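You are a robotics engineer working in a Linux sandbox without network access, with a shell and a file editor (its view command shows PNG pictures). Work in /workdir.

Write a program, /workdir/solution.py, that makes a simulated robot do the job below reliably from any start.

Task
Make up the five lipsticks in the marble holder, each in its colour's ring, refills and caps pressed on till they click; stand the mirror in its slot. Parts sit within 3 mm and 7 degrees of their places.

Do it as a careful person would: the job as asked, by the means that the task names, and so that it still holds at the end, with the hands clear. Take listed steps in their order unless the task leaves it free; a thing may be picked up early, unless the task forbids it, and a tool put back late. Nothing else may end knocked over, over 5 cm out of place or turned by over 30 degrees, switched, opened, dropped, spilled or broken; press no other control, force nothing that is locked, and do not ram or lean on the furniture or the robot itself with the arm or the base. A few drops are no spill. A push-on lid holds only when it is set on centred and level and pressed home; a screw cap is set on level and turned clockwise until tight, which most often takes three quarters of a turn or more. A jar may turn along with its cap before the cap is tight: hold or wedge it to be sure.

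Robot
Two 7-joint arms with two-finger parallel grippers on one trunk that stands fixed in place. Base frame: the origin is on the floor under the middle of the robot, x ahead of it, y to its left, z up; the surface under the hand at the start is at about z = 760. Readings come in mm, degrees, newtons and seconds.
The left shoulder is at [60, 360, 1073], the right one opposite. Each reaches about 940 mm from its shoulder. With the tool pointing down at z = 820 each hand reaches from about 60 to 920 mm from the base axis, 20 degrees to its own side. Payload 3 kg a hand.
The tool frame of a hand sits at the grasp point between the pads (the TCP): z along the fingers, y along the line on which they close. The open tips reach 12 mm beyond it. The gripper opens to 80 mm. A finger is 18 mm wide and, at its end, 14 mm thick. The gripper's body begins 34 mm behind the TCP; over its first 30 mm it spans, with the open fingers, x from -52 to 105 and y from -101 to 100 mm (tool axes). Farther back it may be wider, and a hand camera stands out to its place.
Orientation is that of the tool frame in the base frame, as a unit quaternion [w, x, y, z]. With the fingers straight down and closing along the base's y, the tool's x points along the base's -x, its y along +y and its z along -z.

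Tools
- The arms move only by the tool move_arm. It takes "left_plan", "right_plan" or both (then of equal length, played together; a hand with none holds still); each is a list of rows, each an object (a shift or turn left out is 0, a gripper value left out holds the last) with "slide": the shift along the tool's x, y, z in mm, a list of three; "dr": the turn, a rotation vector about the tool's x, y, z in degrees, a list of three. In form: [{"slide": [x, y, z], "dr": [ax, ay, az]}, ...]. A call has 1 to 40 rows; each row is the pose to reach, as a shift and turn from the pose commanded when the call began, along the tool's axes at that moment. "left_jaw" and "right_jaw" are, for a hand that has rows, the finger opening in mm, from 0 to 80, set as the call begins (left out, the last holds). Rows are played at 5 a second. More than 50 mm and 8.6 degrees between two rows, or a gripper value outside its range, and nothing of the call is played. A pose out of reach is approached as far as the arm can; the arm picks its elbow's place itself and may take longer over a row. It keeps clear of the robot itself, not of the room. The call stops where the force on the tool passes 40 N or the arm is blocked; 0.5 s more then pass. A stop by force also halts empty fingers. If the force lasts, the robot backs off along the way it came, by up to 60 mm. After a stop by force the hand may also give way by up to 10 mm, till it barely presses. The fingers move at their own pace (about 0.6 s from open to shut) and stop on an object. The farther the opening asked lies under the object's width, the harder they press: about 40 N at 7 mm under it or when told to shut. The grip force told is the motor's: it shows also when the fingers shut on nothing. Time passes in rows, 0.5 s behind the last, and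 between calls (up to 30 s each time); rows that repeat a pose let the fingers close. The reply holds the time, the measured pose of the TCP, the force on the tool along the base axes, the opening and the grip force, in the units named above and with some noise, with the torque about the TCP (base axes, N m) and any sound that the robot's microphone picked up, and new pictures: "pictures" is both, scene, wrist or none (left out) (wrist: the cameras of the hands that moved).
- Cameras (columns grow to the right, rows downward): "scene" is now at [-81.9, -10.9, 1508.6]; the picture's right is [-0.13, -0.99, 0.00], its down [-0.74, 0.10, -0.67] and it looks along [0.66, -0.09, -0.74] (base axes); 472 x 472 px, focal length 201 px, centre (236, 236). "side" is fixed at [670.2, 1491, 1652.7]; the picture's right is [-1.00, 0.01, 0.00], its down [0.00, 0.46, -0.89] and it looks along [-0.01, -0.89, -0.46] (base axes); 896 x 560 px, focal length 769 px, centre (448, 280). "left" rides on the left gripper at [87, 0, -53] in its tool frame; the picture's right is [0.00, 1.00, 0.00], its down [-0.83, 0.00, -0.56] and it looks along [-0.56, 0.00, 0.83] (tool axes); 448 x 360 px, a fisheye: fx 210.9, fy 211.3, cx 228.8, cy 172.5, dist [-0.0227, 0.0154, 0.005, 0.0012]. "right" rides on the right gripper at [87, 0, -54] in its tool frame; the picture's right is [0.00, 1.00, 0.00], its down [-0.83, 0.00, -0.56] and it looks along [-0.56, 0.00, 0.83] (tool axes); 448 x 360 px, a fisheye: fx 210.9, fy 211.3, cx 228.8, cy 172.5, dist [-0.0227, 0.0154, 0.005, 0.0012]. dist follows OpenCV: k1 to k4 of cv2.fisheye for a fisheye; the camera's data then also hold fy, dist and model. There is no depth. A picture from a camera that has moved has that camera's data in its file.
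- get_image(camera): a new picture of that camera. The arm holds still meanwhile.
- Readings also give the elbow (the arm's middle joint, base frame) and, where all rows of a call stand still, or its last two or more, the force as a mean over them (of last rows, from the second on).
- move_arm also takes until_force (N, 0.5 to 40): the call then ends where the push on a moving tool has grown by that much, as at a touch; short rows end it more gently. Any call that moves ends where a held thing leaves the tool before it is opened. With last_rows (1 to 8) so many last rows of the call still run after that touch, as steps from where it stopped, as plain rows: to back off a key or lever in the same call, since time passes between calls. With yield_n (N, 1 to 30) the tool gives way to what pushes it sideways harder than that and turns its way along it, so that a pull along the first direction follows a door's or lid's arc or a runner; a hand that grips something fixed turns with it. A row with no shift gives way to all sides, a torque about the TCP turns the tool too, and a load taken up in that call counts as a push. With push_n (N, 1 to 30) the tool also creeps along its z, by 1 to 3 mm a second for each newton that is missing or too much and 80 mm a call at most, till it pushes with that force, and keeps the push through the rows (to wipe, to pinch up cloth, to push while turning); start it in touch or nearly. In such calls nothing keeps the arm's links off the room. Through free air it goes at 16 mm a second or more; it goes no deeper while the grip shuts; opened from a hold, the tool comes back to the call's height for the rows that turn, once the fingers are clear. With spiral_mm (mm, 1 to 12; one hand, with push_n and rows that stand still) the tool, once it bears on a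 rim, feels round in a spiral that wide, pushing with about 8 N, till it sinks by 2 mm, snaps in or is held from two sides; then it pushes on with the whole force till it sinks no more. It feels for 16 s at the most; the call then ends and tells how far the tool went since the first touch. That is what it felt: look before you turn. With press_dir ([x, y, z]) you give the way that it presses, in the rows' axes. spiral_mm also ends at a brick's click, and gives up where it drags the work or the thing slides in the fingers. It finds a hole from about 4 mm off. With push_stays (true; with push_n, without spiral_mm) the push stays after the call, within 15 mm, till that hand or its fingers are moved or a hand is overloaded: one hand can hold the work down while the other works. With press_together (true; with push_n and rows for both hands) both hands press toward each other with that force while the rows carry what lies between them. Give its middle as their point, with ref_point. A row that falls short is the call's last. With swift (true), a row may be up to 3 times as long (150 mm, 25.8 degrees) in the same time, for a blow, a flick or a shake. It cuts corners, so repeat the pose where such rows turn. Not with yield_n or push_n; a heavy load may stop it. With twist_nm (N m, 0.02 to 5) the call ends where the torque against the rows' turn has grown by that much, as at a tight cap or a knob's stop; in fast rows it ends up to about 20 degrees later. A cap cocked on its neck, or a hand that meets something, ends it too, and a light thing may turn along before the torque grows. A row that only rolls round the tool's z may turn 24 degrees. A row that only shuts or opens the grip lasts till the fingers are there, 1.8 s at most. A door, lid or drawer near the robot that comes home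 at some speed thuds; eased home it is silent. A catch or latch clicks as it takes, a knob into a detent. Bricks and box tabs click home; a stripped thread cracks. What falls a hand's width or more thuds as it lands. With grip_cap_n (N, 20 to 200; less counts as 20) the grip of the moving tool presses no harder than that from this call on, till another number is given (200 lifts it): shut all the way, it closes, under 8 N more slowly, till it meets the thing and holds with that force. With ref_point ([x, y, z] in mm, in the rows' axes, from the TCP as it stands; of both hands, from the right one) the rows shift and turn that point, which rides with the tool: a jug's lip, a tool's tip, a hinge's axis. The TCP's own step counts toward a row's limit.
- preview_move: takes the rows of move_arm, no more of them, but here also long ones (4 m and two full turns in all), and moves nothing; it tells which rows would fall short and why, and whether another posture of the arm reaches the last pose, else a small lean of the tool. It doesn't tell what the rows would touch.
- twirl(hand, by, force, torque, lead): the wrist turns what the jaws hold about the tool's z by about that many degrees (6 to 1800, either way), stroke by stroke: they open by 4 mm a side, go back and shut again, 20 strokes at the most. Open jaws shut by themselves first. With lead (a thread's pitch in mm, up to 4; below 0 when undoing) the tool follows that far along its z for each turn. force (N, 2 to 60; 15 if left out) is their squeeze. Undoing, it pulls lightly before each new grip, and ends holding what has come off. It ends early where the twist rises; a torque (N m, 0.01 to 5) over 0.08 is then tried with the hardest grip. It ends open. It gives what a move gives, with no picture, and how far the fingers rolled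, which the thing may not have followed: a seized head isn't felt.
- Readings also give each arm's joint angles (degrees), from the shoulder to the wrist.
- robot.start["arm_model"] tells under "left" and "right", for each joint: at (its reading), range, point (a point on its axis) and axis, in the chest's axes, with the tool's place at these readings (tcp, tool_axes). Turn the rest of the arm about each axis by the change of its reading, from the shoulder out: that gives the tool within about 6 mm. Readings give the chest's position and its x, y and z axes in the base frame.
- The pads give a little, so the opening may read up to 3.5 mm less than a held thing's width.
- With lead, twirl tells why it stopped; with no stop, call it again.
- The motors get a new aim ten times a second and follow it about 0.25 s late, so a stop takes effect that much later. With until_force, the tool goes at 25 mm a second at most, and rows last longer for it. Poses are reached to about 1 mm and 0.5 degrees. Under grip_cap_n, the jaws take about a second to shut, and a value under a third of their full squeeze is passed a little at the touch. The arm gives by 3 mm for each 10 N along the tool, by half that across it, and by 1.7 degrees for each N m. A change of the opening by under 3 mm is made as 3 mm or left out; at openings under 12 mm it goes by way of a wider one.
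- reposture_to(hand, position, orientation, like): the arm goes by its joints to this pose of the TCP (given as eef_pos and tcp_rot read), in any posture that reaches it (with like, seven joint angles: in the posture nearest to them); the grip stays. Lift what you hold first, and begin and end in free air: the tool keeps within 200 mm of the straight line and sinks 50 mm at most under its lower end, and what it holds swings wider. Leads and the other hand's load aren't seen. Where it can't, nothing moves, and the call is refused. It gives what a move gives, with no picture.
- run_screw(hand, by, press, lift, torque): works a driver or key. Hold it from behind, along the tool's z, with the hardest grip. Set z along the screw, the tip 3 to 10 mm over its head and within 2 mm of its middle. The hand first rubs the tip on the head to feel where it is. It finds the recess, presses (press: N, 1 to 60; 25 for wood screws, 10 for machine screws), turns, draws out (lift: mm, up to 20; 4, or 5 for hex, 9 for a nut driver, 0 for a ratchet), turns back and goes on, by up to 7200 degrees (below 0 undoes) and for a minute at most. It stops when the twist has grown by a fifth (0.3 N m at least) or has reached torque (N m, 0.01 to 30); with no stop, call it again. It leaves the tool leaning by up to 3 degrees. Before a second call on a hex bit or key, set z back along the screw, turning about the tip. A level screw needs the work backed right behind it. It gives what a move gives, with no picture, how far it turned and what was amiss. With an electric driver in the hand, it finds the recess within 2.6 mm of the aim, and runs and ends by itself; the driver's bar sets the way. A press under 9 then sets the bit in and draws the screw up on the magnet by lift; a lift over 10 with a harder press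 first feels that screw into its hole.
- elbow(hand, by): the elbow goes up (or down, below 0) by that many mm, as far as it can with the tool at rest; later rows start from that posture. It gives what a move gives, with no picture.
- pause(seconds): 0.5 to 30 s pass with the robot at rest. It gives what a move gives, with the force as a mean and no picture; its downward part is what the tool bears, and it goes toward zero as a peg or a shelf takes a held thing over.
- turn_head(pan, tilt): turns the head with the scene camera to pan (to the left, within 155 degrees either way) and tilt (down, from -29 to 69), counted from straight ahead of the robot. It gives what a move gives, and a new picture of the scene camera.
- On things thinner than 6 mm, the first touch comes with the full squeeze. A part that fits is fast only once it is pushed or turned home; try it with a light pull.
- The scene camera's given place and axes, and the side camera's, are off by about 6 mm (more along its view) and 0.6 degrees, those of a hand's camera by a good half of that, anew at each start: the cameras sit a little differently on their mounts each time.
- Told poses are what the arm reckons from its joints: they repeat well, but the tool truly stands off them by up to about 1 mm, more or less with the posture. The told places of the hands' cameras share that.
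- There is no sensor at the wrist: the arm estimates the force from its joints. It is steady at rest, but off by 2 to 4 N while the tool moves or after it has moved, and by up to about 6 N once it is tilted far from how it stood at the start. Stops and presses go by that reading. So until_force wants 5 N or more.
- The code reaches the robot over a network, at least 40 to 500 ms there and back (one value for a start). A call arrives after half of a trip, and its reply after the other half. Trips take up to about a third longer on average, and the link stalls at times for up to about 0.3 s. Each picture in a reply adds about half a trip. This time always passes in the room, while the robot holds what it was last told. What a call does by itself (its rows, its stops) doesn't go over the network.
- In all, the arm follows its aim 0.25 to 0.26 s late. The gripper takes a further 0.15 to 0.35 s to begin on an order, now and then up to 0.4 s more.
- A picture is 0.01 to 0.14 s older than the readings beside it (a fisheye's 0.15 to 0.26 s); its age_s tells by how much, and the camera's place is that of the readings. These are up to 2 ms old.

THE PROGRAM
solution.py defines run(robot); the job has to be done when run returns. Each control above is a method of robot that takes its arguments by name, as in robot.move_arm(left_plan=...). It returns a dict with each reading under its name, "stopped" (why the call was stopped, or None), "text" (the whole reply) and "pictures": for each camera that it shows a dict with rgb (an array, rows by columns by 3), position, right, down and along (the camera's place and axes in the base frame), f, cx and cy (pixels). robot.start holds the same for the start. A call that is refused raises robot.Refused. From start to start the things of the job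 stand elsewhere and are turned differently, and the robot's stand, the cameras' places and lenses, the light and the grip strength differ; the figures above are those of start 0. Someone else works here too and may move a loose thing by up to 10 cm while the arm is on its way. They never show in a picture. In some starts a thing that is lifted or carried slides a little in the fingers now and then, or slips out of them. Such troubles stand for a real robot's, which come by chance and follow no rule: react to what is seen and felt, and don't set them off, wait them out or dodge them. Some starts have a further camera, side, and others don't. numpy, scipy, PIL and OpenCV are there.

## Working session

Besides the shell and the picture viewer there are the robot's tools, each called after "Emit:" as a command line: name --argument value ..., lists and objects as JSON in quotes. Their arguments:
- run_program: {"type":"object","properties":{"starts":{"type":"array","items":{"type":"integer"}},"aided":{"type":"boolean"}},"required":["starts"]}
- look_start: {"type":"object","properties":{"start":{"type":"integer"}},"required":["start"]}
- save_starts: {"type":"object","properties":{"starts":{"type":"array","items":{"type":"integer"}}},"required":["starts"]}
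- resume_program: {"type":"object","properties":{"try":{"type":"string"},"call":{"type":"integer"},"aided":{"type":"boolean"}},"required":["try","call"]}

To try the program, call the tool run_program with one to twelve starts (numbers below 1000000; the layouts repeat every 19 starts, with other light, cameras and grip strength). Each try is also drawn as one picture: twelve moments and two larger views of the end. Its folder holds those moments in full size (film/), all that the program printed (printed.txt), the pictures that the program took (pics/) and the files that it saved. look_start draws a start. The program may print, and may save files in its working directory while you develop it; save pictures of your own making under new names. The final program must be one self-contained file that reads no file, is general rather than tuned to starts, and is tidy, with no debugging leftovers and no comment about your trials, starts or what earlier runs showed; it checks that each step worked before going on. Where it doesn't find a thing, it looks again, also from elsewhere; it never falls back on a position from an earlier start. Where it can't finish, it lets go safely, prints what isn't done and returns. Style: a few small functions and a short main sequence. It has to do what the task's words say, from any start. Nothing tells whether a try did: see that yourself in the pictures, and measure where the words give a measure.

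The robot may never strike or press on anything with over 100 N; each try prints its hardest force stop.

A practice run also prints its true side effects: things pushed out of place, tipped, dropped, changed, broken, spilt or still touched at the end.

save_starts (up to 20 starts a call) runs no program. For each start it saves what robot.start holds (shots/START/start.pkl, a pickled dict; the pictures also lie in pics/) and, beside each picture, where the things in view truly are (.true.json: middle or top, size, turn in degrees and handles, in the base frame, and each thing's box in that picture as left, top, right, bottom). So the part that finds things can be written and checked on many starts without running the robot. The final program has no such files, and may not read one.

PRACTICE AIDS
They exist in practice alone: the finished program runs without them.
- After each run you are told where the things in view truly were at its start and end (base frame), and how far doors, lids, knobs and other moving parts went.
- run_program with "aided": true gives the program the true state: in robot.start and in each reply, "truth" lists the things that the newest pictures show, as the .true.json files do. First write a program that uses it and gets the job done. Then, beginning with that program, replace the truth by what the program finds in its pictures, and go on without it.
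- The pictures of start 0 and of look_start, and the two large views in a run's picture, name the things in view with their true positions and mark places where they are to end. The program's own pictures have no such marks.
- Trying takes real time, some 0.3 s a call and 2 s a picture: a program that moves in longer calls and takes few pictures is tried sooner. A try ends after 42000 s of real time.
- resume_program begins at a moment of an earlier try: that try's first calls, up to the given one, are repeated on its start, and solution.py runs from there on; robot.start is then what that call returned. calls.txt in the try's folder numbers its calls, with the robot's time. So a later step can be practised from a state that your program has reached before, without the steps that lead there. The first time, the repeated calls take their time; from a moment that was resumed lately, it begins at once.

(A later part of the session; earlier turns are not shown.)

```bash
cd /workdir && cat src/g_plan.py
```

```text
# ---------------------------------------------------------------- planning

def mirrored(points):
    return np.vstack([points, np.multiply(points, [1, -1, 1])])


# The hand's outline in the tool frame; a finger's y counts from its pad.
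FINGER = np.vstack([grid([-9, -4.5, 0, 4.5, 9], [0, 3.5, 7, 10.5, 14], [12]).reshape(-1, 3),
                    grid([-9, 9], [0, 7], [5, -2, -9, -17, -25]).reshape(-1, 3),
                    [(x, y, z) for x in (-9, 0, 9) for y, z in ((14, 6), (14, -1), (14, -8), (21, -16), (28, -25))]])
BODY = np.vstack([[(k * x, y, z) for x, z in ((0, -35), (7.5, -35), (15, -35), (19, -45), (23, -55), (30, -75))
                   for k in (-1, 1) if x or k > 0 for y in np.linspace(-101, 101, 27)],
                  grid([-52, -44, -36, -28], [-16, -8, 0, 8, 16], [-44]).reshape(-1, 3),
                  [(x, y, z) for x, z in ((40, -76), (50, -74), (57, -71), (63, -68), (69, -64), (75, -60), (84, -54), (93, -48),
                                          (99, -57), (105, -66), (96, -86), (-52, -64), (-52, -84)) for y in (-14, -7, 0, 7, 14)],
                  grid([-25, 25], [-101, 101], [-100]).reshape(-1, 3),
                  np.vstack([52 * CIRCLE[::3] - z * UP for z in range(107, 300, 30)])])
WRIST = np.vstack([68 * CIRCLE[::3] + z * UP for z in (-45, 0, 45)])
PAD = grid([-9, 9], [0], [-8, 12]).reshape(-1, 3)
TIP = grid([-9, 9], [0, 14], [12]).reshape(-1, 3)
# The stretch of each part that takes a grip, and the height that parts the giving fingers from the taking ones.
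GRIPS = {"case": (0, 30, 20), "refill": (9, 28, 18), "cap": (0, 54, 28)}
SKEWS = {"case": 35, "refill": 22, "cap": 50}  # how far from square the fingers may shut on a part just to move it
GOOD, FAIR, POOR = -3.0, -4.5, -8.0


@dataclass
class Plan:
    """What an arm is to do with a part: take it to go 'in', be 'passed' on or be 'moved', or have it 'pushed'."""
    arm: Arm
    part: Part
    use: str
    score: float
    position: np.ndarray = None
    axes: np.ndarray = None
    opening: float = 0.0
    row: np.ndarray = None
    stroke: np.ndarray = None


def in_base(positions, axes, local):
    return positions[..., None, :] + local @ np.swapaxes(axes, -1, -2)


def fingers(openings):
    return mirrored(FINGER) + np.multiply.outer(openings, mirrored(0 * FINGER + [0, 0.5, 0]))


def body_room(scene, arm, positions, axes):
    """For each pose, the room left around the gripper's body, its camera and the wrist."""
    points = in_base(positions, axes, BODY)
    joint = positions - 210 * axes[..., 2]
    wrist = (joint + 88 * unit(at_level(arm.shoulder - joint, 0)))[..., None, :] + WRIST
    known = np.minimum(scene.gap(points), points[..., 2] - TRAY_FLOOR)
    unknown = scene.clutter_gap(np.concatenate([points, wrist], -2)).min(-1) - 2
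    return np.minimum(known.min(-1) - 0.3 * np.maximum(2 - known, 0).sum(-1), unknown) - 3


def finger_room(scene, positions, axes, openings):
    points = in_base(positions, axes, fingers(openings))
    floor = points[..., 2] - floor_at(scene.trays.values(), positions)[..., None]
    return np.minimum.reduce([scene.gap(points), scene.clutter_gap(points) + 3, floor + 0.7]).min(-1)


def risk(room):
    return 4 * np.exp(-np.maximum(room, 0)) + 8 * np.maximum(-room, 0)


def grasp_poses(part, rows):
    """Tool poses for rows of: spin about the part's axis, pitch from along it, height on it, offset across it, skew."""
    first = unit(np.cross(part.axis, [0, 1, 0] if abs(part.axis[2]) > 0.9 else UP))
    spun = np.column_stack([first, np.cross(part.axis, first), part.axis]) @ turn(rows[:, :1] * UP)
    axes = spun @ turn(rows[:, 1:2] * [0, 1, 0]) @ attitude(0) @ turn(rows[:, 4:5] * UP)
    return part.point(rows[:, 2]) + rows[:, 3:4] * spun[..., 0], axes


def width_between(part, positions, axes):
    """The opening at which the pads first touch the part."""
    skin = np.vstack([np.linspace(*np.split(rims, 2), 9).reshape(-1, 3) for rims in outline(part, 0)])
    local = (skin - positions[:, None]) @ axes
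    return 2 * np.maximum((abs(local[..., 1]) * ramp(abs(local[..., 0]), 16, 11)).max(-1), part.radius)


def reaching_pitch(scene, arm, part):
    """The slant in the fingers that a part needs for this arm to reach its place with the hand leaning."""
    return np.clip(0.35 * arm.overreach(scene.seat(part.kind, part.colour).centre + 60 * UP, attitude(0)), 0, 20)


def posture_score(scene, arm, part, positions, axes):
    """How well these poses at a part suit the arm; those that failed there before count less."""
    lean = np.degrees(np.arccos(np.clip(-axes[:, 2, 2], -1, 1)))
    twist = abs(arm.wrist_turn(part.centre, bearing(-axes[..., 0].T))[1])
    excess = [lean - 32, twist + 0.8 * lean - 150, arm.overreach(positions, axes) / 10, arm.cramp(positions, axes) / 10]
    repeats = sum(np.einsum("nij,ij->n", axes, other) > 2.94 for spot, other in scene.tried
                  if np.linalg.norm(spot - part.centre) < 8)
    return -(lean / 25) ** 2 - (twist / 170) ** 4 - 2.5 * repeats - 2 * np.maximum(excess, 0).sum(0)


def grip_score(scene, arm, part, use, rows):
    """How good these grips are in free air."""
    positions, axes = grasp_poses(part, rows)
    low, high, split = GRIPS[part.kind]
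    line = (part.point(np.arange(low + 0.5, high)) - positions[:, None]) @ axes
    bite = ramp(np.minimum(9 - abs(line[..., 0]), 10 - abs(line[..., 2] - 2)), -2, 4).sum(-1)
    pad = (in_base(positions, axes, PAD) - part.point(0)) @ part.axis
    skew = np.degrees(np.arcsin(np.minimum(abs(axes[..., 1] @ part.axis), 1)))
    if part.kind != "refill":
        skew = np.minimum(skew, 30 + 2 * (90 - skew))  # from end to end
    lowest = in_base(positions, axes, mirrored(TIP + [0, part.radius, 0]))[..., 2].min(-1)
    excess = [10 * (1.5 - bite), skew - SKEWS[part.kind], floor_at(scene.trays.values(), part.centre) - lowest,
              abs(line[..., 1].mean(-1)) - (0 if part.kind == "refill" else 6) - 3]
    if use == "in":
        excess += [abs(rows[:, 1]) - 24, 5 * (abs(rows[:, 3]) - 0.5), 5 * (split - pad.min(-1)), 5 * (5 - bite),
                   reaching_pitch(scene, arm, part) - abs(rows[:, 1])]
    if use == "passed":
        excess += [rows[:, 1] + 88, -160 - rows[:, 1], 5 * (pad.max(-1) - split + 1), 5 * (3.5 - bite)]
    return posture_score(scene, arm, part, positions, axes) + 1.5 * np.log(np.clip(bite, 0.1, 12) / 12) \
        - (skew / SKEWS[part.kind]) ** 2 - 2 * np.maximum(excess, 0).sum(0)


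def room_score(scene, arm, part, positions, axes, play):
    """How clear of other things the hand stays as it comes to these grips, with some play a side, and shuts."""
    others, width = scene.without(part), width_between(part, positions, axes)
    opening = np.minimum(width + 2 * np.clip(play, 1, 6), 80)
    near = np.minimum.reduce([finger_room(others, positions, axes, width)] +
                             [finger_room(others, positions - back * axes[..., 2], axes, opening) for back in (0, 8, 18)])
    wide = np.minimum(*(body_room(scene, arm, positions - back * axes[..., 2], axes) for back in (0, 20)))
    return -risk(near / 1.3) - risk(wide / 4) - risk((opening - width) / 2.6) - 0.01 * abs(width + 2 * play - opening)


def plan_grasp(scene, arm, part, use, like=None):
    """The best grasp of a part for a use, or the best one near an earlier grasp."""
    def score(rows):
        rows = rows * free
        return grip_score(scene, arm, part, use, rows) + room_score(scene, arm, part, *grasp_poses(part, rows), rows[:, 5])
    pitch, offset = {"in": ((-24, 24), 0.5), "passed": ((-160, -88), 14), "moved": ((-180, 180), 14)}[use]
    free = np.array([1, 1, 1, 1, use == "moved", 1])
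    rows = free * np.random.default_rng(0).uniform([0, pitch[0], -5, -offset, -95, 1.5],
                                                   [360, pitch[1], part.length + 5, offset, 95, 5], (120000, 6))
    axes = grasp_poses(part, rows)[1]
    alike = np.einsum("nij,ij->n", axes, like.axes) > 2.8 if like else True
    rows = rows[np.argsort(~((axes[:, 2, 2] < -0.82) & alike), kind="stable")[:600 if like else 10000]]
    rows = rows[np.argsort(grip_score(scene, arm, part, use, rows) < -7, kind="stable")[:700 if use == "moved" else 300]]
    starts = [*rows[np.argsort(-score(rows))[:4]], *([like.row] if like else [])]
    row, best = max((refine(score, start, [5, 4, 2, min(offset, 1.5), 5, 0.7], 10, 20) for start in starts), key=lambda fit: fit[1])
    positions, axes = grasp_poses(part, free * row[None])
    opening = width_between(part, positions, axes)[0] + 2 * np.clip(row[5], 1, 6)
    return Plan(arm, part, use, best, positions[0], axes[0], opening, free * row)


def ease(scene, arm, part):
    """What a lying part's place costs a plain grasp across its middle; nil for a good place."""
    leans = [25 * k * part.axis for k in (-1, 0, 1)] + [12 * k * np.cross(UP, part.axis) for k in (-1, 1)]
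    axes = np.array([attitude(bearing(part.axis) + flip, lean) for flip in (0, 180) for lean in leans])
    positions = part.point(np.mean(GRIPS[part.kind][:2])) - 9 * axes[..., 2]
    scores = posture_score(scene, arm, part, positions, axes) + room_score(scene, arm, part, positions, axes, 5)
    return min(scores.max() + 1.5, 0)


def push_poses(part, way, rows):
    """Tool poses and openings for a push with the leading edge of one fingertip.

    The rows hold two leans, the yaw, the edge's place above the axis, behind and beside the part,
    and the opening, whose sign tells the finger.
    """
    sliding = abs(way @ part.axis) > 0.5
    middle, extent = (part.centre, part.length / 2) if sliding else (part.point(np.mean(GRIPS[part.kind][:2])), part.radius)
    axes = turn(rows[:, :3] * [1, 1, 0]) @ turn(rows[:, 2:3] * UP) @ attitude(0)
    openings = np.clip(abs(rows[:, 6]), 0, 80)
    corners = (TIP + np.multiply.outer(openings, [[0, 0.5, 0]])) * np.where(rows[:, 6:, None] < 0, [1, -1, 1], 1)
    corners = corners @ np.swapaxes(axes, 1, 2)
    lead = corners @ way - (corners @ way).max(1, keepdims=True)
    weights = np.exp(lead / 2)[..., None]
    edges = (corners * weights).sum(1) / weights.sum(1)
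    edges += np.outer((corners @ way).max(1) - edges @ way, way)
    spots = middle + rows[:, 3:4] * UP - (extent + rows[:, 4:5]) * way + rows[:, 5:6] * np.cross(UP, way)
    return spots - edges, axes, openings


def push_score(scene, arm, part, way, length, rows):
    positions, axes, openings = push_poses(part, way, rows)
    others, sliding = scene.without(part), abs(way @ part.axis) > 0.5
    stops = [positions + t * way for t in np.linspace(0, length + 3, 2 + int(length / 14))]
    near = np.minimum.reduce([finger_room(others, stop, axes, openings) for stop in stops]
                             + [part.gap(in_base(positions + z * UP, axes, fingers(openings))).min(-1) for z in (0, 5, 10)])
    wide = np.minimum.reduce([body_room(scene, arm, stop, axes) for stop in stops[::-2] + stops[:1]])
    skew = np.sin(2 * np.radians(rows[:, 2] - bearing(way))) ** 2
    excess = [rows[:, 3] - (0.25 if sliding else 0.6) * part.radius, abs(rows[:, 5]) - 0.2 * part.radius, 1 - rows[:, 4]]
    return posture_score(scene, arm, part, positions, axes) - risk(near / 1.3) - risk(wide / 4) \
        - 1.5 * np.maximum(excess, 0).sum(0) - 0.05 * rows[:, 4] - (1.2 if sliding else 0.5) * skew


def plan_stroke(scene, arm, part, way, length):
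    """The best way to push a lying part so far."""
    def score(rows):
        return push_score(scene, arm, part, way, length, rows)
    rows = np.random.default_rng(0).uniform([-30, -30, 0, 0, 3, 0, -95], [30, 30, 360, 4, 6, 0, 95], (2000, 7))
    rows[:, :2] *= np.linspace(0, 1, len(rows))[:, None] ** 0.3
    positions, axes, _ = push_poses(part, way, rows)
    rough = posture_score(scene, arm, part, positions, axes)
    for position, keep in ((positions, 500), (positions + length * way, 200)):
        best = np.argsort(-rough)[:3 * keep]
        rough[best] -= risk(body_room(scene, arm, position[best], axes[best]) / 6) - 99
    rows = rows[np.argsort(-rough)[:200]]
    row, best = max((refine(score, start, [5, 5, 8, 1.2, 1, 1, 10], 10, 20) for start in rows[np.argsort(-score(rows))[:4]]),
                    key=lambda fit: fit[1])
    positions, axes, openings = push_poses(part, way, row[None])
    return Plan(arm, part, "pushed", best, positions[0], axes[0], openings[0], row, (length + row[4]) * way)


def free_pushes(scene, part, ways):
    """Each push along these ways that runs the part into nothing and not toward the table's edge."""
    def room(points):
        return np.minimum(others.gap(points), scene.clutter_gap(points) + 6).min()
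    others, points = scene.without(part), np.vstack(outline(part, 0))
    front = min(min(tray[0] for tray in scene.trays.values()) - TRAY_HALF[0] - 15, part.centre[0] - 4)
    for way in ways:
        for length in (12, 20, 30, 42, 56, 72, 90):
            swept = points + np.multiply.outer(np.arange(3, length + 4, 3), way)[:, None]
            if room(swept) < min(room(points), 0.5) - 1.5 or (part.centre + length * way)[0] < front:
                break
            yield way, length, replace(part, centre=part.centre + length * way)


def plan_push(scene, arm, part, ways):
    """The best push that brings a lying part to where it can be grasped."""
    best = Plan(arm, part, "pushed", -np.inf)
    options = [(ease(scene.without(part), arm, moved) - length / 80, way, length)
               for way, length, moved in free_pushes(scene, part, ways)]
    for way in ways:
        after, _, length = max((o for o in options if o[1] is way), key=lambda o: o[0], default=(-np.inf, way, 0))
        if after > max(best.score, POOR):
            plan = plan_stroke(scene, arm, part, way, length)
            best = max(best, replace(plan, score=plan.score + after), key=lambda plan: plan.score)
    return best


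def plan_pushes(scene, arm, part):
    """The best push along or across a lying part's axis, or the first of two if one won't do."""
    ways = list(heading(bearing(part.axis) + np.array([90, 270, 0, 180, 20, -20, 160, 200])))
    best, spent = plan_push(scene, arm, part, ways), None
    for way, length, moved in free_pushes(scene, part, ways):
        if best.score < FAIR and way is not spent:
            first = plan_stroke(scene, arm, part, way, length)
            if first.score < max(best.score, 2 * POOR):
                spent = way
            else:
                second = plan_push(scene.without(part), arm, moved, [w for w in ways[:4] if abs(w @ way) < 0.5])
                best = max(best, replace(first, score=first.score + min(second.score + 1, 0) - length / 80), key=lambda plan: plan.score)
    return best


def plan_clearing(scene, arms, part, neighbour):
    """Move a neighbour out of a part's way."""
    plan = plan_grasp(scene, arms[scene.side_of(neighbour.centre)], neighbour, "moved")
    after = plan_grasp(scene.without(neighbour), arms[scene.side_of(part.centre)], part, "moved").score
    return replace(plan, score=plan.score + np.clip(after + 2.5, -4, 0))


def plan_seating(scene, arm, held):
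    """The hand's pose that has a part, held like this, in its place in the holder."""
    yaws = np.arange(-180, 180, 5.0)
    axes = np.array([attitude(yaw) for yaw in yaws]) @ turn([0, np.degrees(np.arctan2(held.axis[0], -held.axis[2])), 0])
    positions = scene.seat(held.kind, held.colour).centre - axes @ held.centre
    askew = abs((yaws - scene.holder[2] + 90) % 180 - 90)
    twist = abs(arm.wrist_turn(positions[0], yaws)[1])
    cost = askew / 20 + np.maximum(askew - 45, 0) + twist / 100 + np.maximum(twist - 130, 0) \
        + np.maximum(arm.overreach(positions + 60 * UP, axes), 0) / 5
    return positions[cost.argmin()], axes[cost.argmin()]


def plan_rest(scene, arm):
    """The hand's pose that sets the held part down on a tray, clear of all and good to take from there."""
    held, tray, rng = arm.held, scene.trays[arm.side], np.random.default_rng(0)
    pitch = np.degrees(np.arctan2(held.axis[0], -held.axis[2]))
    lean = turn([0, (pitch + 45) % 90 - 45, 0])
    options = []
    for x, y, yaw in rng.uniform([-60, -90, -180], [60, 90, 180], (250, 3)):
        axes = attitude(yaw) @ lean
        axis = axes @ held.axis
        part = replace(held, centre=place(tray, [[x, y, TRAY_FLOOR + half_height(held.kind, axis[2])]])[0], axis=axis)
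        position = part.centre - axes @ held.centre
        room = min(scene.gap(np.vstack(outline(part, 10))).min(), body_room(scene, arm, position, axes),
                   finger_room(scene, position + 3 * UP, axes, arm.opening + 12))
        twist = max(abs(arm.wrist_turn(position, a)[1]) for a in (yaw, yaw if abs(axis[2]) > 0.7 else bearing(axis)))
        apart = min([np.linalg.norm(other.centre - part.centre) for other in scene.parts] + [80])
        options.append((min(room, 4) - max(twist - 120, arm.overreach(position, axes), arm.cramp(position, axes) + 15, 0) + apart / 30 - np.hypot(x, y) / 100,
                        part, position, axes))
    options = sorted(options, key=lambda o: -o[0])[:8]
    use = "in" if options[0][1].axis[2] > 0.9 else "passed"
    return max(options, key=lambda o: o[0] + plan_grasp(scene, arm, o[1], use).score)[2:]


def mirror_grasp(arm, mirror, z):
    yaw = min(mirror[2] + np.array([0, 180]), key=lambda yaw: abs(arm.wrist_turn(at_height(mirror, z), yaw)[1]))
    return at_height(mirror, z), attitude(yaw)


def options(scene, arms, parts):
    """Plans for these parts, in rounds from the most to the least direct."""
    jobs = [(arms[scene.side_of(part.centre)], part) for part in parts]
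    yield (plan_grasp(scene, arm, part, "in" if part.axis[2] > 0.9 else "passed") for arm, part in jobs)
    yield (plan_grasp(scene, arm, part, "moved") for arm, part in jobs)
    yield (plan_clearing(scene, arms, part, other) for part in parts for other in scene.parts
           if other is not part and np.linalg.norm(other.centre - part.centre) < 70)
    yield (plan_pushes(scene, arm, part) for arm, part in jobs if abs(part.axis[2]) < 0.7)


def choose(scene, arms, kind):
    """The plan for the next part of a kind: the first that is good, else the best of the first round with a fair one."""
    parts = [part for colour, part in scene.identify(kind).items() if colour in scene.due(kind)]
    if not parts:
        raise Trouble(f"no {kind} shows")
    best = None
    for plans in options(scene, arms, parts):
        for plan in plans:
            dbg('  option', str(plan.part), plan.use, plan.score)
            if plan.score > GOOD:
                return plan
            best = plan if best is None or plan.score > best.score else best
        if best.score > FAIR:
            break
    return best
```

```bash
cd /workdir && cat src/h_survey.py
```

```text
# ---------------------------------------------------------------- getting about and looking

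TRANSIT, HIGH = 920.0, 1080.0
LOOKOUTS = [(540, 0, 1040), (430, 100, 1080), (650, 60, 1080)]
# Views as a shift from the holder (y toward the arm's side), a height and a yaw.
RING_VIEWS = [(0, 0, 990, 0), (0, 0, 890, 30), (0, 0, 890, -50), (0, 0, 890, -130)]
TRAY_VIEWS = [(60, 150, 980, -170), (60, 330, 1040, -170), (20, 270, 1000, -90), (70, 250, 980, 0),
              (70, 430, 1070, 0), (-40, 330, 1040, 0), (-40, 150, 980, 0), (0, 0, 990, 0)]


def clear_height(scene, arm, poses, least):
    """The lowest height at which the hand stays well clear of other things in all these poses."""
    positions, axes = (np.array(column) for column in zip(*poses))
    for z in np.arange(least, HIGH, 20):
        tips = in_base(at_level(positions, z), axes, mirrored(grid([0], [0, 50], [12, 45]).reshape(-1, 3)))
        room = min(scene.clutter_gap(tips).min() - 5, scene.gap(tips + 15 * UP).min())
        if min(body_room(scene, arm, at_level(positions, z), axes).min(), room) > 9:
            return z
    return HIGH


def travel(scene, arm, position, axes, **options):
    """Go up, across and down to a pose, or to the lowest clear place above it."""
    position = at_height(position, clear_height(scene, arm, [(position, axes)], position[2]) + 30 * arm.has_mirror)
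    way = [arm.pose, *arm.path(arm.pose, (position, axes), 25)]
    near = np.linalg.norm((position - arm.position)[:2]) < 15 and angle_between(arm.axes, axes) < 10
    across = np.linalg.norm((position - arm.position)[:2]) > 40 or arm.held or arm.has_mirror
    z = 0 if near else clear_height(scene, arm, way, TRANSIT if across else 900) + 30 * arm.has_mirror
    if arm.position[2] < z - 5:
        arm.go(at_height(arm.position, z))
    if position[2] < z - 5:
        arm.go(at_height(position, z), axes)
    arm.go(position, axes, **options)


def look_from(scene, arm, position, axes):
    travel(scene, arm, arm.within_reach(position, axes), axes, jaw=None if arm.held or arm.has_mirror else 80, hold=2, pictures="wrist")
    return arm.view()


def park(scene, arm):
    """Take the hand out of the other one's way, and untwist the arm there."""
    spot = np.array([min(scene.middle[0], 600) - 20, arm.sign * max(arm.sign * scene.middle[1] + 330, 300), HIGH])
    if np.linalg.norm(arm.position - spot) > 50:
        travel(scene, arm, spot, attitude(-90 * arm.sign))
    if arm.twisted and not (arm.held or arm.has_mirror):
        arm.reposture(spot + 40 * UP, attitude(-90 * arm.sign))


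def tour(scene, arm, stops):
    poses = [(at_height(scene.middle, z) + [x, arm.sign * y, 0], attitude(arm.sign * yaw)) for x, y, z, yaw in stops]
    return [arm.look(arm.within_reach(position, axes), axes) for position, axes in poses]


def find_holder(scene, arm):
    """Search for the holder from above."""
    views = []
    for spot in LOOKOUTS:
        arm.go(at_height(arm.position, max(arm.position[2], 1040)))
        views.append(arm.look(np.multiply(spot, [1, arm.sign, 1.0]), attitude(0)))
        holder, score = search_holder(views)
        dbg('search holder', holder, score)
        if score > 0.5:
            scene.holder = holder
            return
    raise Trouble("the holder doesn't show")


def calibrate_eye(scene, arm):
    """Learn how the arm's camera sits and how it sees white."""
    arm.eye.mount = np.zeros(6)
    find_holder(scene, arm)
    scene.middle = scene.holder
    views = tour(scene, arm, RING_VIEWS)
    holder, misfit = calibrate(arm.eye, views, scene.holder)
    dbg('calibrated', holder, misfit, arm.eye.mount)
    if misfit > 0.5:
        raise Trouble(f"the {arm.side} camera can't be calibrated")
    arm.eye.white = marble_white(views[1:], holder)
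    scene.holder, _ = calibrate(arm.eye, [View(view.picture, arm.eye, 80) for view in views], holder)


def survey(scene, arm, reach=130):
    """Find the tray on the arm's side, the parts within reach of its rim, the mirror and all else; each time from new places."""
    shift = np.random.default_rng(scene.surveys).uniform([-20, -25, 0, -12], [20, 0, 15, 12]) * (arm.side in scene.trays)
    scene.surveys += 1
    arm.go(at_height(arm.position, max(arm.position[2], 980)), jaw=80)
    views = tour(scene, arm, TRAY_VIEWS + shift)
    arm.go(at_height(arm.position, 1040))
    park(scene, arm)
    cells = grid(np.arange(250, 900, CELL), scene.middle[1] + np.sort(arm.sign * np.arange(0, 620, CELL)), [0])[:, :, 0]
    tray, score = search_tray(views, cells)
    dbg('tray', tray, score)
    if score < 0.3:
        raise Trouble(f"the {arm.side} tray doesn't show")
    scene.trays[arm.side] = tray
    mirror, score = search_mirror(views, cells)
    dbg('mirror', mirror, score)
    if score > 0.25:
        scene.mirror = mirror
    scene.hide_fixtures(views)
    scene.parts = [part for part in scene.parts if scene.side_of(part.centre) != arm.side]
    scene.parts += find_parts(views, cells, depth_in(tray, cells) > -reach, [tray])
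    scene.stands[arm.side] = search_stands(views, tray)
    scene.map_clutter(views, arm.sign)
    for p in scene.parts:
        if scene.side_of(p.centre) == arm.side: dbg('   ', str(p), p.centre, p.axis, p.quality, p.chroma)


def look_twice(scene, arm, position, axes):
    """Two views of what lies under a pose: one with the hand turned aside, the last one from the pose itself."""
    yaw = yaw_and_lean(axes)[0]
    aside = yaw - 80 * np.sign(arm.wrist_turn(position, yaw)[1] + 1e-6)
    return [look_from(scene, arm, at_height(position, max(position[2], 900)), attitude(aside)),
            look_from(scene, arm, position, axes)]


def sight_part(scene, views, part):
    """Renew the pose of a loose part from close views."""
    scene.hide_fixtures(views)
    for other in scene.parts:
        if other is not part:
            hide_part(views, other)
    rough = Patch(views, part.colour, part.centre, 2.0, 42).fit_resting(part, scene.trays.values(), 3)
    found = Patch(views, part.colour, rough.centre, 1.1).fit(rough, scene.trays.values())
    dbg('sight', str(part), found.centre, found.axis, 'moved', found.centre - part.centre, 'q', part.quality, found.quality)
    if found.quality < 0.28:
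        raise Trouble(f"the {part} isn't where it was")
    part.centre, part.axis = found.centre, found.axis


def sight_holder(scene, arm, look):
    """Renew the holder's pose from the views that look takes, and search for it where they miss it. Gives the views."""
    for _ in range(3):
        views = look()
        for name in scene.placed:
            hide_part(views, scene.seat(*name), 1.5)
        holder, score = fit_holder(views, scene.holder)
        dbg('holder', holder, holder - scene.holder, score)
        if score > 0.45:
            scene.holder = holder
            return views
        find_holder(scene, arm)
    raise Trouble("the holder doesn't show clearly")


def aim_at_holder(scene, arm, goal):
    """Bring the hand over the pose that goal gives for the holder, and give that pose as it is seen from there."""
    def look():
        position, axes = goal()
        return look_twice(scene, arm, at_height(position, TRANSIT), axes)
    sight_holder(scene, arm, look)
    return goal()


def read_holder(scene, arm):
    """The parts that stand in the holder, as kind and colour, from a view across its row."""
    def look():
        yaw = scene.holder[2] % 180 - 90
        return [look_from(scene, arm, at_height(scene.holder, TRANSIT) - 30 * heading(yaw), attitude(yaw))]
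    view, = sight_holder(scene, arm, look)
    note('read', arm, holder=scene.holder, placed=list(scene.placed))
    return [(kind, colour) for colour, ring in zip(COLOURS, place(scene.holder, RINGS))
            for kind in list(PROFILES)[:parts_in_ring(view, colour, ring)]]


def sight_held(arm):
    """Renew the pose of the held part, which may have slid, from the hand's last picture."""
    part, view = arm.load, View(arm.reply["pictures"][arm.side], arm.eye, arm.opening)
    patch = Patch([view], part.colour, part.centre, 0.9, least=0)
    found = patch.fit_free(part, np.array([part.axis, arm.axes[:, 1]]), np.zeros((0, 3)))
    free = patch.fit_free(found, np.eye(3), arm.axes.T[:1])
    dbg('held', arm.held.centre, arm.held.axis, 'slid', (found.centre - part.centre) @ arm.axes, found.quality, 'free', (free.centre - part.centre) @ arm.axes, (free.axis - part.axis) @ arm.axes, free.quality)
    note('held', arm)
    if found.quality < 0.25:
        raise Trouble(f"the {part} doesn't show in the fingers")
    arm.held.centre = arm.held.centre + ((found.centre - part.centre) @ part.axis) * arm.held.axis


def sight_mirror(scene, arm, mirror, foot):
    """The pose of the standing mirror from close views, or None where it isn't near this pose."""
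    found, score = fit_mirror(look_twice(scene, arm, *mirror_grasp(arm, mirror, TRANSIT)), mirror, foot)
    dbg('mirror', found, found - mirror, score)
    note('mirror', arm, mirror=found)
    return found if score > 0.2 else None
```

```bash
cd /workdir && cat src/i_job.py; cat dev_tail.py; cat ed.py; cat tmp_main.py; cat dev_restore.py
```

```text
# ---------------------------------------------------------------- picking and passing

def hover_over(plan):
    return at_height(plan.position - 30 * plan.axes[:, 2], max(plan.position[2] + 85, 875)), plan.axes


def feel_to(arm, position, slack, step=5):
    """Go on gently to a position; true if the hand comes that near to it before it meets something twice."""
    return any(arm.move(position, step=step, until_force=7) or np.linalg.norm(arm.position - position) < slack for _ in range(2))


def rise(arm, back=0):
    """Draw the hand back along its fingers, then straight up."""
    if back:
        arm.shift(-back * arm.axes[:, 2], 8)
    arm.move(at_height(arm.position, max(arm.position[2], TRANSIT)), step=20)


def holds(arm, part, slack=1.5):
    return arm.grips(2 * part.radius - 3.2, 2 * part.radius + slack)


def check_load(arm):
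    if not holds(arm, arm.held, 40):
        raise Trouble(f"the {arm.held} slipped")


def reach_down(arm, position, axes, opening, way=-UP):
    """Bring the fingers down to a pose, for the last stretch along a way, or back off where they meet something."""
    near = position - 22 * way
    arm.go(at_height(near, min(arm.position[2], near[2] + 50)), axes, step=12, hold=1, jaw=opening)
    if not (feel_to(arm, near, 1) and feel_to(arm, position, 3, 2.5)):
        rise(arm, 8)
        raise Trouble("the fingers met something")


def approach(scene, plan):
    """Look closely at the part, plan anew for where it really is and bring the fingers there."""
    arm, part, before = plan.arm, plan.part, plan.part.centre
    sight_part(scene, look_twice(scene, arm, *hover_over(plan)), part)
    if plan.use == "pushed":
        plan = replace(plan, position=plan.position + part.centre - before)
        plan.score = min(plan.score, -np.linalg.norm(part.centre - before))
    else:
        plan = plan_grasp(scene, arm, part, plan.use, plan)
    dbg('grasp', plan.row, plan.score, plan.position, *yaw_and_lean(plan.axes), plan.opening)
    scene.tried.append((part.centre, plan.axes))
    if plan.score < POOR:
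        raise Trouble(f"there is no room for the fingers at the {part}")
    if angle_between(arm.axes, plan.axes) > 5:
        travel(scene, arm, *hover_over(plan))
    if not arm.reaches((plan.position, plan.axes)):
        raise Trouble(f"the {part} can't be reached that way")
    reach_down(arm, plan.position, plan.axes, plan.opening, -UP if plan.use == "pushed" else plan.axes[:, 2])
    return plan


def pick(scene, plan):
    """Take a part and lift it."""
    arm, part, plan = plan.arm, plan.part, approach(scene, plan)
    arm.set_jaw(0)
    if not holds(arm, part, 40 if plan.use == "moved" else 1.5):
        arm.set_jaw(plan.opening)
        rise(arm, 22)
        raise Trouble(f"the fingers missed the {part}")
    arm.held = arm.centred(part)
    scene.parts.remove(part)
    rise(arm, 22)
    check_load(arm)


def push(scene, plan):
    """Push a lying part to where it can be grasped."""
    arm, plan = plan.arm, approach(scene, plan)
    feel_to(arm, arm.position + plan.stroke, 0, 2.5)
    arm.shift(-3 * unit(plan.stroke), 3)
    rise(arm)
    survey(scene, arm)


def sight_load(giver, taker, part):
    """The part in the giver's fingers as the taker's camera sees it from two sides."""
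    spot, lean = part.point(part.length + 45), lean_of(-part.axis)
    views = [taker.look(spot, attitude(yaw, lean), 80) for yaw in (-90 * taker.sign, 0)]
    for view, finger in itertools.product(views, np.split(in_base(*giver.pose, fingers(giver.opening - 2)), 2)):
        hide(view, finger)
    found = Patch(views, part.colour, part.centre, 1.0, least=0).fit_free(part, np.eye(3), np.cross([giver.axes[:, 1]], part.axis))
    dbg('in giver', (found.centre - part.centre) @ giver.axes, (found.axis - part.axis) @ giver.axes, found.quality)
    note('giver', giver)
    if found.quality < 0.25:
        raise Trouble(f"the {part} doesn't show in the fingers")
    giver.held = found.carried(giver.pose, TOOL)
    return found


def pass_over(scene, giver, taker):
    """Hand a part that is held by its lower end to the other hand, which takes it along its axis."""
    lean = np.degrees(np.arccos(-giver.held.axis[2])) / 2
    spot = at_height(scene.middle * [1, 0.5, 1], 880 + 101 * np.sin(np.radians(lean)) - 35 * np.cos(np.radians(lean)))
    travel(scene, giver, spot, attitude(90 * taker.sign, (0, taker.sign * lean)))
    check_load(giver)
    part = giver.load
    travel(scene, taker, part.point(part.length + 110), attitude(-90 * taker.sign, lean_of(-part.axis)))
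    part = sight_load(giver, taker, part)
    pad_top = ((in_base(*giver.pose, PAD) - part.point(0)) @ part.axis).max()
    tips = max(GRIPS[part.kind][2], pad_top + 1.5)
    if tips > GRIPS[part.kind][1] - 4:
        raise Trouble(f"the {part} sits too deep in the fingers")
    pitch = reaching_pitch(scene, taker, part)
    position = part.point(tips + 12 + 9 * np.sin(np.radians(pitch)))
    axes = attitude(0, lean_of(-part.axis)) @ turn([0, pitch, 0])
    taker.go(position + 45 * part.axis, axes, step=12, hold=1, jaw=2 * part.radius + 9)
    taker.move(position + 30 * part.axis, axes, step=8)
    arrived = feel_to(taker, position, 2, 4)
    if arrived:
        taker.set_jaw(0)
    if not (arrived and holds(taker, part)):
        taker.set_jaw(2 * part.radius + 9)
        taker.shift(70 * part.axis, 10)
        raise Trouble(f"the {taker.side} hand didn't get the {part}")
    taker.held, giver.held = taker.centred(part), None
    giver.set_jaw(2 * part.radius + 16)
    giver.shift(-70 * giver.axes[:, 2], 15)
    park(scene, giver)


def put_down(scene, arm):
    """Set the held part down at a clear place on a tray."""
    position, axes = plan_rest(scene, arm)
    travel(scene, arm, at_height(position, TRANSIT), axes)
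    arm.go(position + 55 * UP, axes, step=12)
    if feel_to(arm, position + 6 * UP, 1):
        arm.move(position - 3 * UP, step=1, until_force=7)
    scene.parts.append(arm.load)
    arm.set_jaw(arm.opening + 10)
    arm.held = None
    rise(arm, 22)


# ---------------------------------------------------------------- fitting

TAPS = sorted(grid(np.arange(-3, 4), np.arange(-2, 3), [0]).reshape(-1, 3) * 0.9, key=lambda t: np.hypot(t[0], 1.5 * t[1]))[:25]


def lower_into(arm, home, axes, depth, slack=4.5):
    """Lower what the hand holds by the last depth to its home pose, tapping around where it meets a rim."""
    for z in (20, 13, 6):
        arm.go(home + (depth + z) * UP, axes, step=10)
    for tap in TAPS[1:]:
        arm.move(at_height(arm.position, home[2] - 5), step=1.5, until_force=7)
        dbg('tap', (arm.position - home) @ axes * [1, 1, -1], arm.force, arm.opening)
        if not arm.clicked and (not arm.grips(2.5, 80) or arm.position[2] < home[2] - 4):
            break
        if arm.clicked or arm.position[2] < home[2] + slack:
            return
        aside = at_level(home + axes @ tap - arm.position, 0)
        arm.shift(6 * UP, 3)
        arm.shift(aside)
    arm.shift((depth + 20) * UP, 6)
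    raise Trouble("it doesn't go in")


def press(arm):
    """Press down in steps until a click is heard, the force gets large or the fingers slide."""
    start, pressed = arm.position[2], 0
    while not arm.clicked and arm.force[2] < 30 and arm.position[2] > start - 4 and pressed < 20:
        arm.shift(-2.5 * UP, 1.5, hold=2)
        pressed += 2.5
    dbg('pressed', pressed, arm.position[2] - start, arm.force, arm.clicked)
    arm.shift(max(pressed - start + arm.position[2], 0) * UP, 4)


def press_from_above(arm, seat):
    """Press a cap home by its top, or a refill by its sleeve's shoulder, with the fingertips."""
    top, opening = (28, 13.5) if seat.kind == "refill" else (seat.length, 0)
    arm.shift((seat.point(top)[2] + 18 - arm.position[2]) * UP, 6)
    arm.set_jaw(opening)
    arm.shift(-10 * UP, 1.5, until_force=7)
    press(arm)


def press_home(scene, arm, seat):
    """Press the part that the hand holds in its place till it clicks, let go of it and see that it stays."""
    if seat.kind != "case":
        press(arm)
    arm.set_jaw(arm.opening + 9)
    arm.held = None
    if seat.kind != "case" and not arm.clicked:
        press_from_above(arm, seat)
    name = seat.kind, seat.colour
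    scene.clicked += [name] * arm.clicked
    scene.placed += [name] * (name not in scene.placed)
    rise(arm)
    dbg('seated', str(seat), arm.clicked)
    if name not in read_holder(scene, arm):
        raise Trouble(f"the {seat} doesn't show in the holder")


def insert(scene, arm):
    """Put the held part into its place in the holder."""
    held = arm.held
    arm.lift_elbow()
    aim_at_holder(scene, arm, lambda: plan_seating(scene, arm, held))
    check_load(arm)
    sight_held(arm)
    arm.clicked = False
    lower_into(arm, *plan_seating(scene, arm, held), {"case": 18, "refill": 10, "cap": 48}[held.kind])
    press_home(scene, arm, scene.seat(held.kind, held.colour))


def press_again(scene, arms, kind, colour):
    """Take hold of a part that stands in its place without having clicked, and press it home."""
    arm = free_arm(scene, arms, scene.seat(kind, colour).centre)
    held = Part(kind, colour, (GRIPS[kind][2] + 12 - PROFILES[kind][-1][1] / 2) * UP, -UP)
    reach_down(arm, *aim_at_holder(scene, arm, lambda: plan_seating(scene, arm, held)), 2 * held.radius + 9)
    arm.clicked = False
    arm.set_jaw(0)
    press_home(scene, arm, scene.seat(kind, colour))
    if not arm.clicked:
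        raise Trouble(f"the {held} doesn't click")


def take_mirror(scene, arm):
    mirror = sight_mirror(scene, arm, scene.mirror, TRAY_FLOOR)
    if mirror is None:
        raise Trouble("the mirror isn't where it was")
    reach_down(arm, *mirror_grasp(arm, mirror, TRAY_FLOOR + MIRROR_GRIP), 20)
    arm.set_jaw(0)
    if not arm.grips(2.5, 7):
        arm.set_jaw(20)
        raise Trouble("the fingers missed the mirror")
    scene.mirror, arm.has_mirror = mirror, True
    arm.shift(25 * UP, 4)


def set_mirror(arm, home, axes):
    """Lower the mirror into a slot and let go of it."""
    arm.clicked = False
    lower_into(arm, home, axes, 18, 13)
    arm.set_jaw(16)
    arm.has_mirror = False
    rise(arm)


# ---------------------------------------------------------------- the job

ATTEMPTS, MOVES = 10, 20  # for each step of the job, and for each attempt at a kind of part


def free_arm(scene, arms, point):
    """The arm on a point's side, with the other one out of its way."""
    for arm in arms.values():
        if arm.side != scene.side_of(point) or arm.twisted:
            park(scene, arm)
    return arms[scene.side_of(point)]


def get_ready(scene, arms):
    """Calibrate both cameras and find everything."""
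    for arm in arms.values():
        arm.go(at_height(arm.position, HIGH))
        arm.go(np.array([480, 330 * arm.sign, HIGH]), attitude(0))
    for arm in arms.values():
        calibrate_eye(scene, arm)
        survey(scene, arm)


def fit_next(scene, arms, kind):
    """Bring one part of a kind into the holder, or to where it is easier to take."""
    plan = choose(scene, arms, kind)
    dbg('==', str(plan.part), plan.use, plan.arm.side, plan.score, plan.stroke)
    snapshot(scene, arms)
    if plan.score < POOR:
        raise Trouble(f"there is no room for the fingers at the {plan.part}")
    arm = free_arm(scene, arms, plan.part.centre)
    if plan.use == "pushed":
        return push(scene, plan)
    pick(scene, plan)
    if plan.use == "moved":
        put_down(scene, arm)
    elif plan.use == "passed":
        taker = arms["left" if arm.side == "right" else "right"]
        pass_over(scene, arm, taker)
        insert(scene, taker)
    else:
        insert(scene, arm)


def fit_all(scene, arms, kind):
    """Fit the parts of one kind that are still to go in."""
    for _ in range(MOVES):
        if scene.due(kind):
            fit_next(scene, arms, kind)
    for colour in scene.unclicked(kind):
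        press_again(scene, arms, kind, colour)


def stand_mirror(scene, arms):
    if scene.mirror is None:
        raise Trouble("the mirror doesn't show")
    dbg('== mirror')
    snapshot(scene, arms)
    arm = free_arm(scene, arms, scene.mirror)
    take_mirror(scene, arm)
    set_mirror(arm, *aim_at_holder(scene, arm, lambda: mirror_grasp(arm, scene.slot(), HOLE_FLOOR + MIRROR_GRIP)))
    mirror = sight_mirror(scene, arm, scene.slot(), HOLE_FLOOR)
    if mirror is None or np.linalg.norm((mirror - scene.slot())[:2]) > 5:
        raise Trouble("the mirror doesn't show in its slot")
    scene.mirror_placed = True


def clear_hands(scene, arms):
    """Set down what the hands hold and take them out of the way."""
    for arm in sorted(arms.values(), key=lambda arm: bool(arm.held or arm.has_mirror)):
        rise(arm)
        if arm.position[2] < TRANSIT - 10:
            arm.shift(80 * arm.outward(arm.position) + 40 * UP, 10)
            arm.reposture(at_height(arm.position, HIGH), attitude(-90 * arm.sign))
        if arm.held and holds(arm, arm.held, 40):
            put_down(scene, arm)
        if arm.has_mirror and arm.grips(2.5, 7):
            position, axes = mirror_grasp(arm, scene.mirror, TRAY_FLOOR + MIRROR_GRIP)
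            travel(scene, arm, at_height(position, TRANSIT), axes)
            set_mirror(arm, position, axes)
        arm.held, arm.has_mirror = None, False
        park(scene, arm)


def recover(scene, arms, reach):
    """Empty both hands and look at everything anew."""
    clear_hands(scene, arms)
    known = [(kind, colour) for top, colour in scene.clicked for kind in ("case", top)]
    for arm in arms.values():
        known += read_holder(scene, arm)
        park(scene, arm)
    scene.placed = list(dict.fromkeys(known))
    for arm in arms.values():
        survey(scene, arm, reach)


def persist(step, scene, arms, *details):
    """Do a step of the job; after each trouble look at everything anew, farther around, and go on with it."""
    for attempt in range(ATTEMPTS):
        try:
            if attempt and step not in (get_ready, clear_hands):
                recover(scene, arms, min(160 + 40 * attempt, 320))
            step(scene, arms, *details)
            return True
        except Trouble as trouble:
            dbg('TROUBLE', trouble)
            print(f"Trouble: {trouble}.")
    return False


def report(scene):
    undone = [f"the {colour} {kind} isn't in" for kind in PROFILES for colour in COLOURS if (kind, colour) not in scene.placed]
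    undone += [f"the {colour} {kind} didn't click" for kind in PROFILES for colour in scene.unclicked(kind)]
    undone += ["the mirror isn't in its slot"] * (not scene.mirror_placed)
    print("Not done: " + "; ".join(undone) + "." if undone else "The five lipsticks are made up and the mirror stands in its slot.")


def run(robot):
    scene, arms = Scene(), {side: Arm(robot, side) for side in ("left", "right")}
    if persist(get_ready, scene, arms):
        for kind in PROFILES:
            persist(fit_all, scene, arms, kind)
        persist(stand_mirror, scene, arms)
        persist(clear_hands, scene, arms)
    report(scene)


# ---- development only
import pickle as _pickle, time as _time, traceback as _tb
np.set_printoptions(suppress=True, linewidth=200)
_LOG = open('log.txt', 'w')
def dbg(*a):
    print(*[np.round(x, 2) if isinstance(x, (np.ndarray, float, np.floating)) else x for x in a], file=_LOG, flush=True)
class _Spy:
    def __init__(s, robot): s._r = robot; s.start = robot.start; s.Refused = robot.Refused; s.n = 0; s.pics = []
    def __getattr__(s, name):
        def call(**k):
            r = getattr(s._r, name)(**k); s.n += 1
            extra = [l for l in r['text'].split('\n') if l and not l.startswith(('left_', 'right_', 'chest', 'head', 'clock', 'left joints', 'right joints', 'pictures', 'stops so'))]
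            o = {a: v for a, v in k.items() if 'plan' not in a and a != 'pictures'}
            line = [f'  #{s.n}', name if name != 'move_arm' else '', f"t{r.get('clock')}"]
            for side in ('left', 'right'):
                if (side + '_plan' in k or k.get('hand') == side) and side + '_eef_pos' in r:
                    line += [side[0], len(k.get(side + '_plan', [])), r[side + '_eef_pos'], 'F', r[side + '_contact_force'], 'w', r[side + '_opening'], r[side + '_finger_force'], 'q', np.round(r[side + '_joint angles']).astype(int)]
            for side, p in (r.get('pictures') or {}).items():
                s.pics.append(dict(p, side=side, call=s.n, opening=r.get(side + '_opening'), tcp=r.get(side + '_eef_pos'), rot=r.get(side + '_tcp_rot'))); line.append(f'pic{len(s.pics)-1}')
            dbg(*line, o or '', *[e.replace('the force on the tool changed by as much as was asked; the commanded pose now lies on the row', 'touch')[:160] for e in extra])
            return r
        return call
def snapshot(scene, arms):
    d = {k: v for k, v in vars(scene).items() if k != 'clutter'}
    d['parts'] = [dict(vars(p)) for p in scene.parts]; d['heights'] = scene.heights.astype(np.float16)
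    d['placed'] = list(scene.placed); d['clicked'] = list(scene.clicked); d['stands'] = dict(scene.stands); d['tried'] = list(scene.tried); d['trays'] = dict(scene.trays)
    STATE.setdefault('scenes', []).append(d); dbg('snapshot', len(STATE['scenes']) - 1)
    for a in arms.values(): STATE[a.side] = (a.eye.mount, a.eye.white)
def note(tag, arm, **more):
    STATE.setdefault('notes', []).append(dict(more, tag=tag, side=arm.side, pic=len(arm.robot.pics) - 1, pose=arm.pose, opening=arm.opening, held=arm.held and dict(vars(arm.held))))
_run = run
STATE = {}
def run(robot):
    spy = _Spy(robot); t = _time.process_time()
    try: _run(spy)
    except Exception:
        dbg(_tb.format_exc()); print('CRASH', _tb.format_exc().splitlines()[-1])
    finally:
        dbg('cpu', _time.process_time() - t)
        _pickle.dump(dict(pics=spy.pics, state=STATE), open('dump.pkl', 'wb'))
def sub(f,a,b):
    s=open(f).read(); assert a in s,(f,a); open(f,'w').write(s.replace(a,b,1))
def between(f,a,b,new):
    s=open(f).read(); i=s.index(a); j=s.index(b,i) if b else len(s); open(f,'w').write(s[:i]+new+s[j:])
A,B,C,D,S,F,G,H,J=['/workdir/src/'+n+'.py' for n in 'a_base b_view c_holder d_things e_scene f_arm g_plan h_survey i_job'.split()]


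def run(robot):
    scene, arms = Scene(), {side: Arm(robot, side) for side in ("left", "right")}
    for arm in arms.values():
        arm.go(at_height(arm.position, HIGH))
        arm.go(np.array([480, 330 * arm.sign, HIGH]), attitude(0))
    arm = arms['right']
    calibrate_eye(scene, arm); survey(scene, arm)
    def tilt(tag):
        arm.move(hold=3, pictures='wrist')
        for t in arm.reply.get('truth', []):
            if 'mirror' in t['name']: dbg('TILT', tag, t['tilt'], np.array(t['centre']) - at_height(scene.slot(), 810.5), arm.opening)
    take_mirror(scene, arm)
    home, axes = aim_at_holder(scene, arm, lambda: mirror_grasp(arm, scene.slot(), HOLE_FLOOR + MIRROR_GRIP))
    for v, dy in zip('AABBCCDDAC', [0, .6, 0, .6, 0, .6, 0, .6, -.6, -.6]):
        lower_into(arm, home + dy * axes[:, 1], axes, 18, 13)
        if v in 'BD': arm.shift(1.2 * UP, hold=2)
        if v in 'AB': arm.set_jaw(16); tilt(v + ' open')
        if v == 'C': arm.set_jaw(16); tilt(v + ' open'); arm.set_jaw(9); tilt(v + ' narrow')
        if v == 'D': arm.set_jaw(9); tilt(v + ' narrow')
        arm.shift(30 * UP, 4); tilt(v + ' up')
        arm.move(home, axes, step=5, jaw=26, hold=1) if arm.set_jaw(26) is None else 0
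        arm.set_jaw(0); arm.shift(30 * UP, 4)


def restore(robot, name, index):
    import pickle
    state = pickle.load(open(f'/workdir/runs/{name}/dump.pkl', 'rb'))['state']
    scene, arms = Scene(), {side: Arm(robot, side) for side in ("left", "right")}
    vars(scene).update(state['scenes'][index])
    scene.parts = [Part(**p) for p in scene.parts]
    scene.heights = scene.heights.astype(float)
    solid = LEVELS[:, None, None] - TABLE <= np.where(scene.heights > 150, 285, scene.heights)
    scene.clutter = ndimage.distance_transform_edt(~solid, [8, 4, 4]) - ndimage.distance_transform_edt(solid, [8, 4, 4])
    for side, arm in arms.items():
        arm.eye.mount, arm.eye.white = state[side]
    return scene, arms
```

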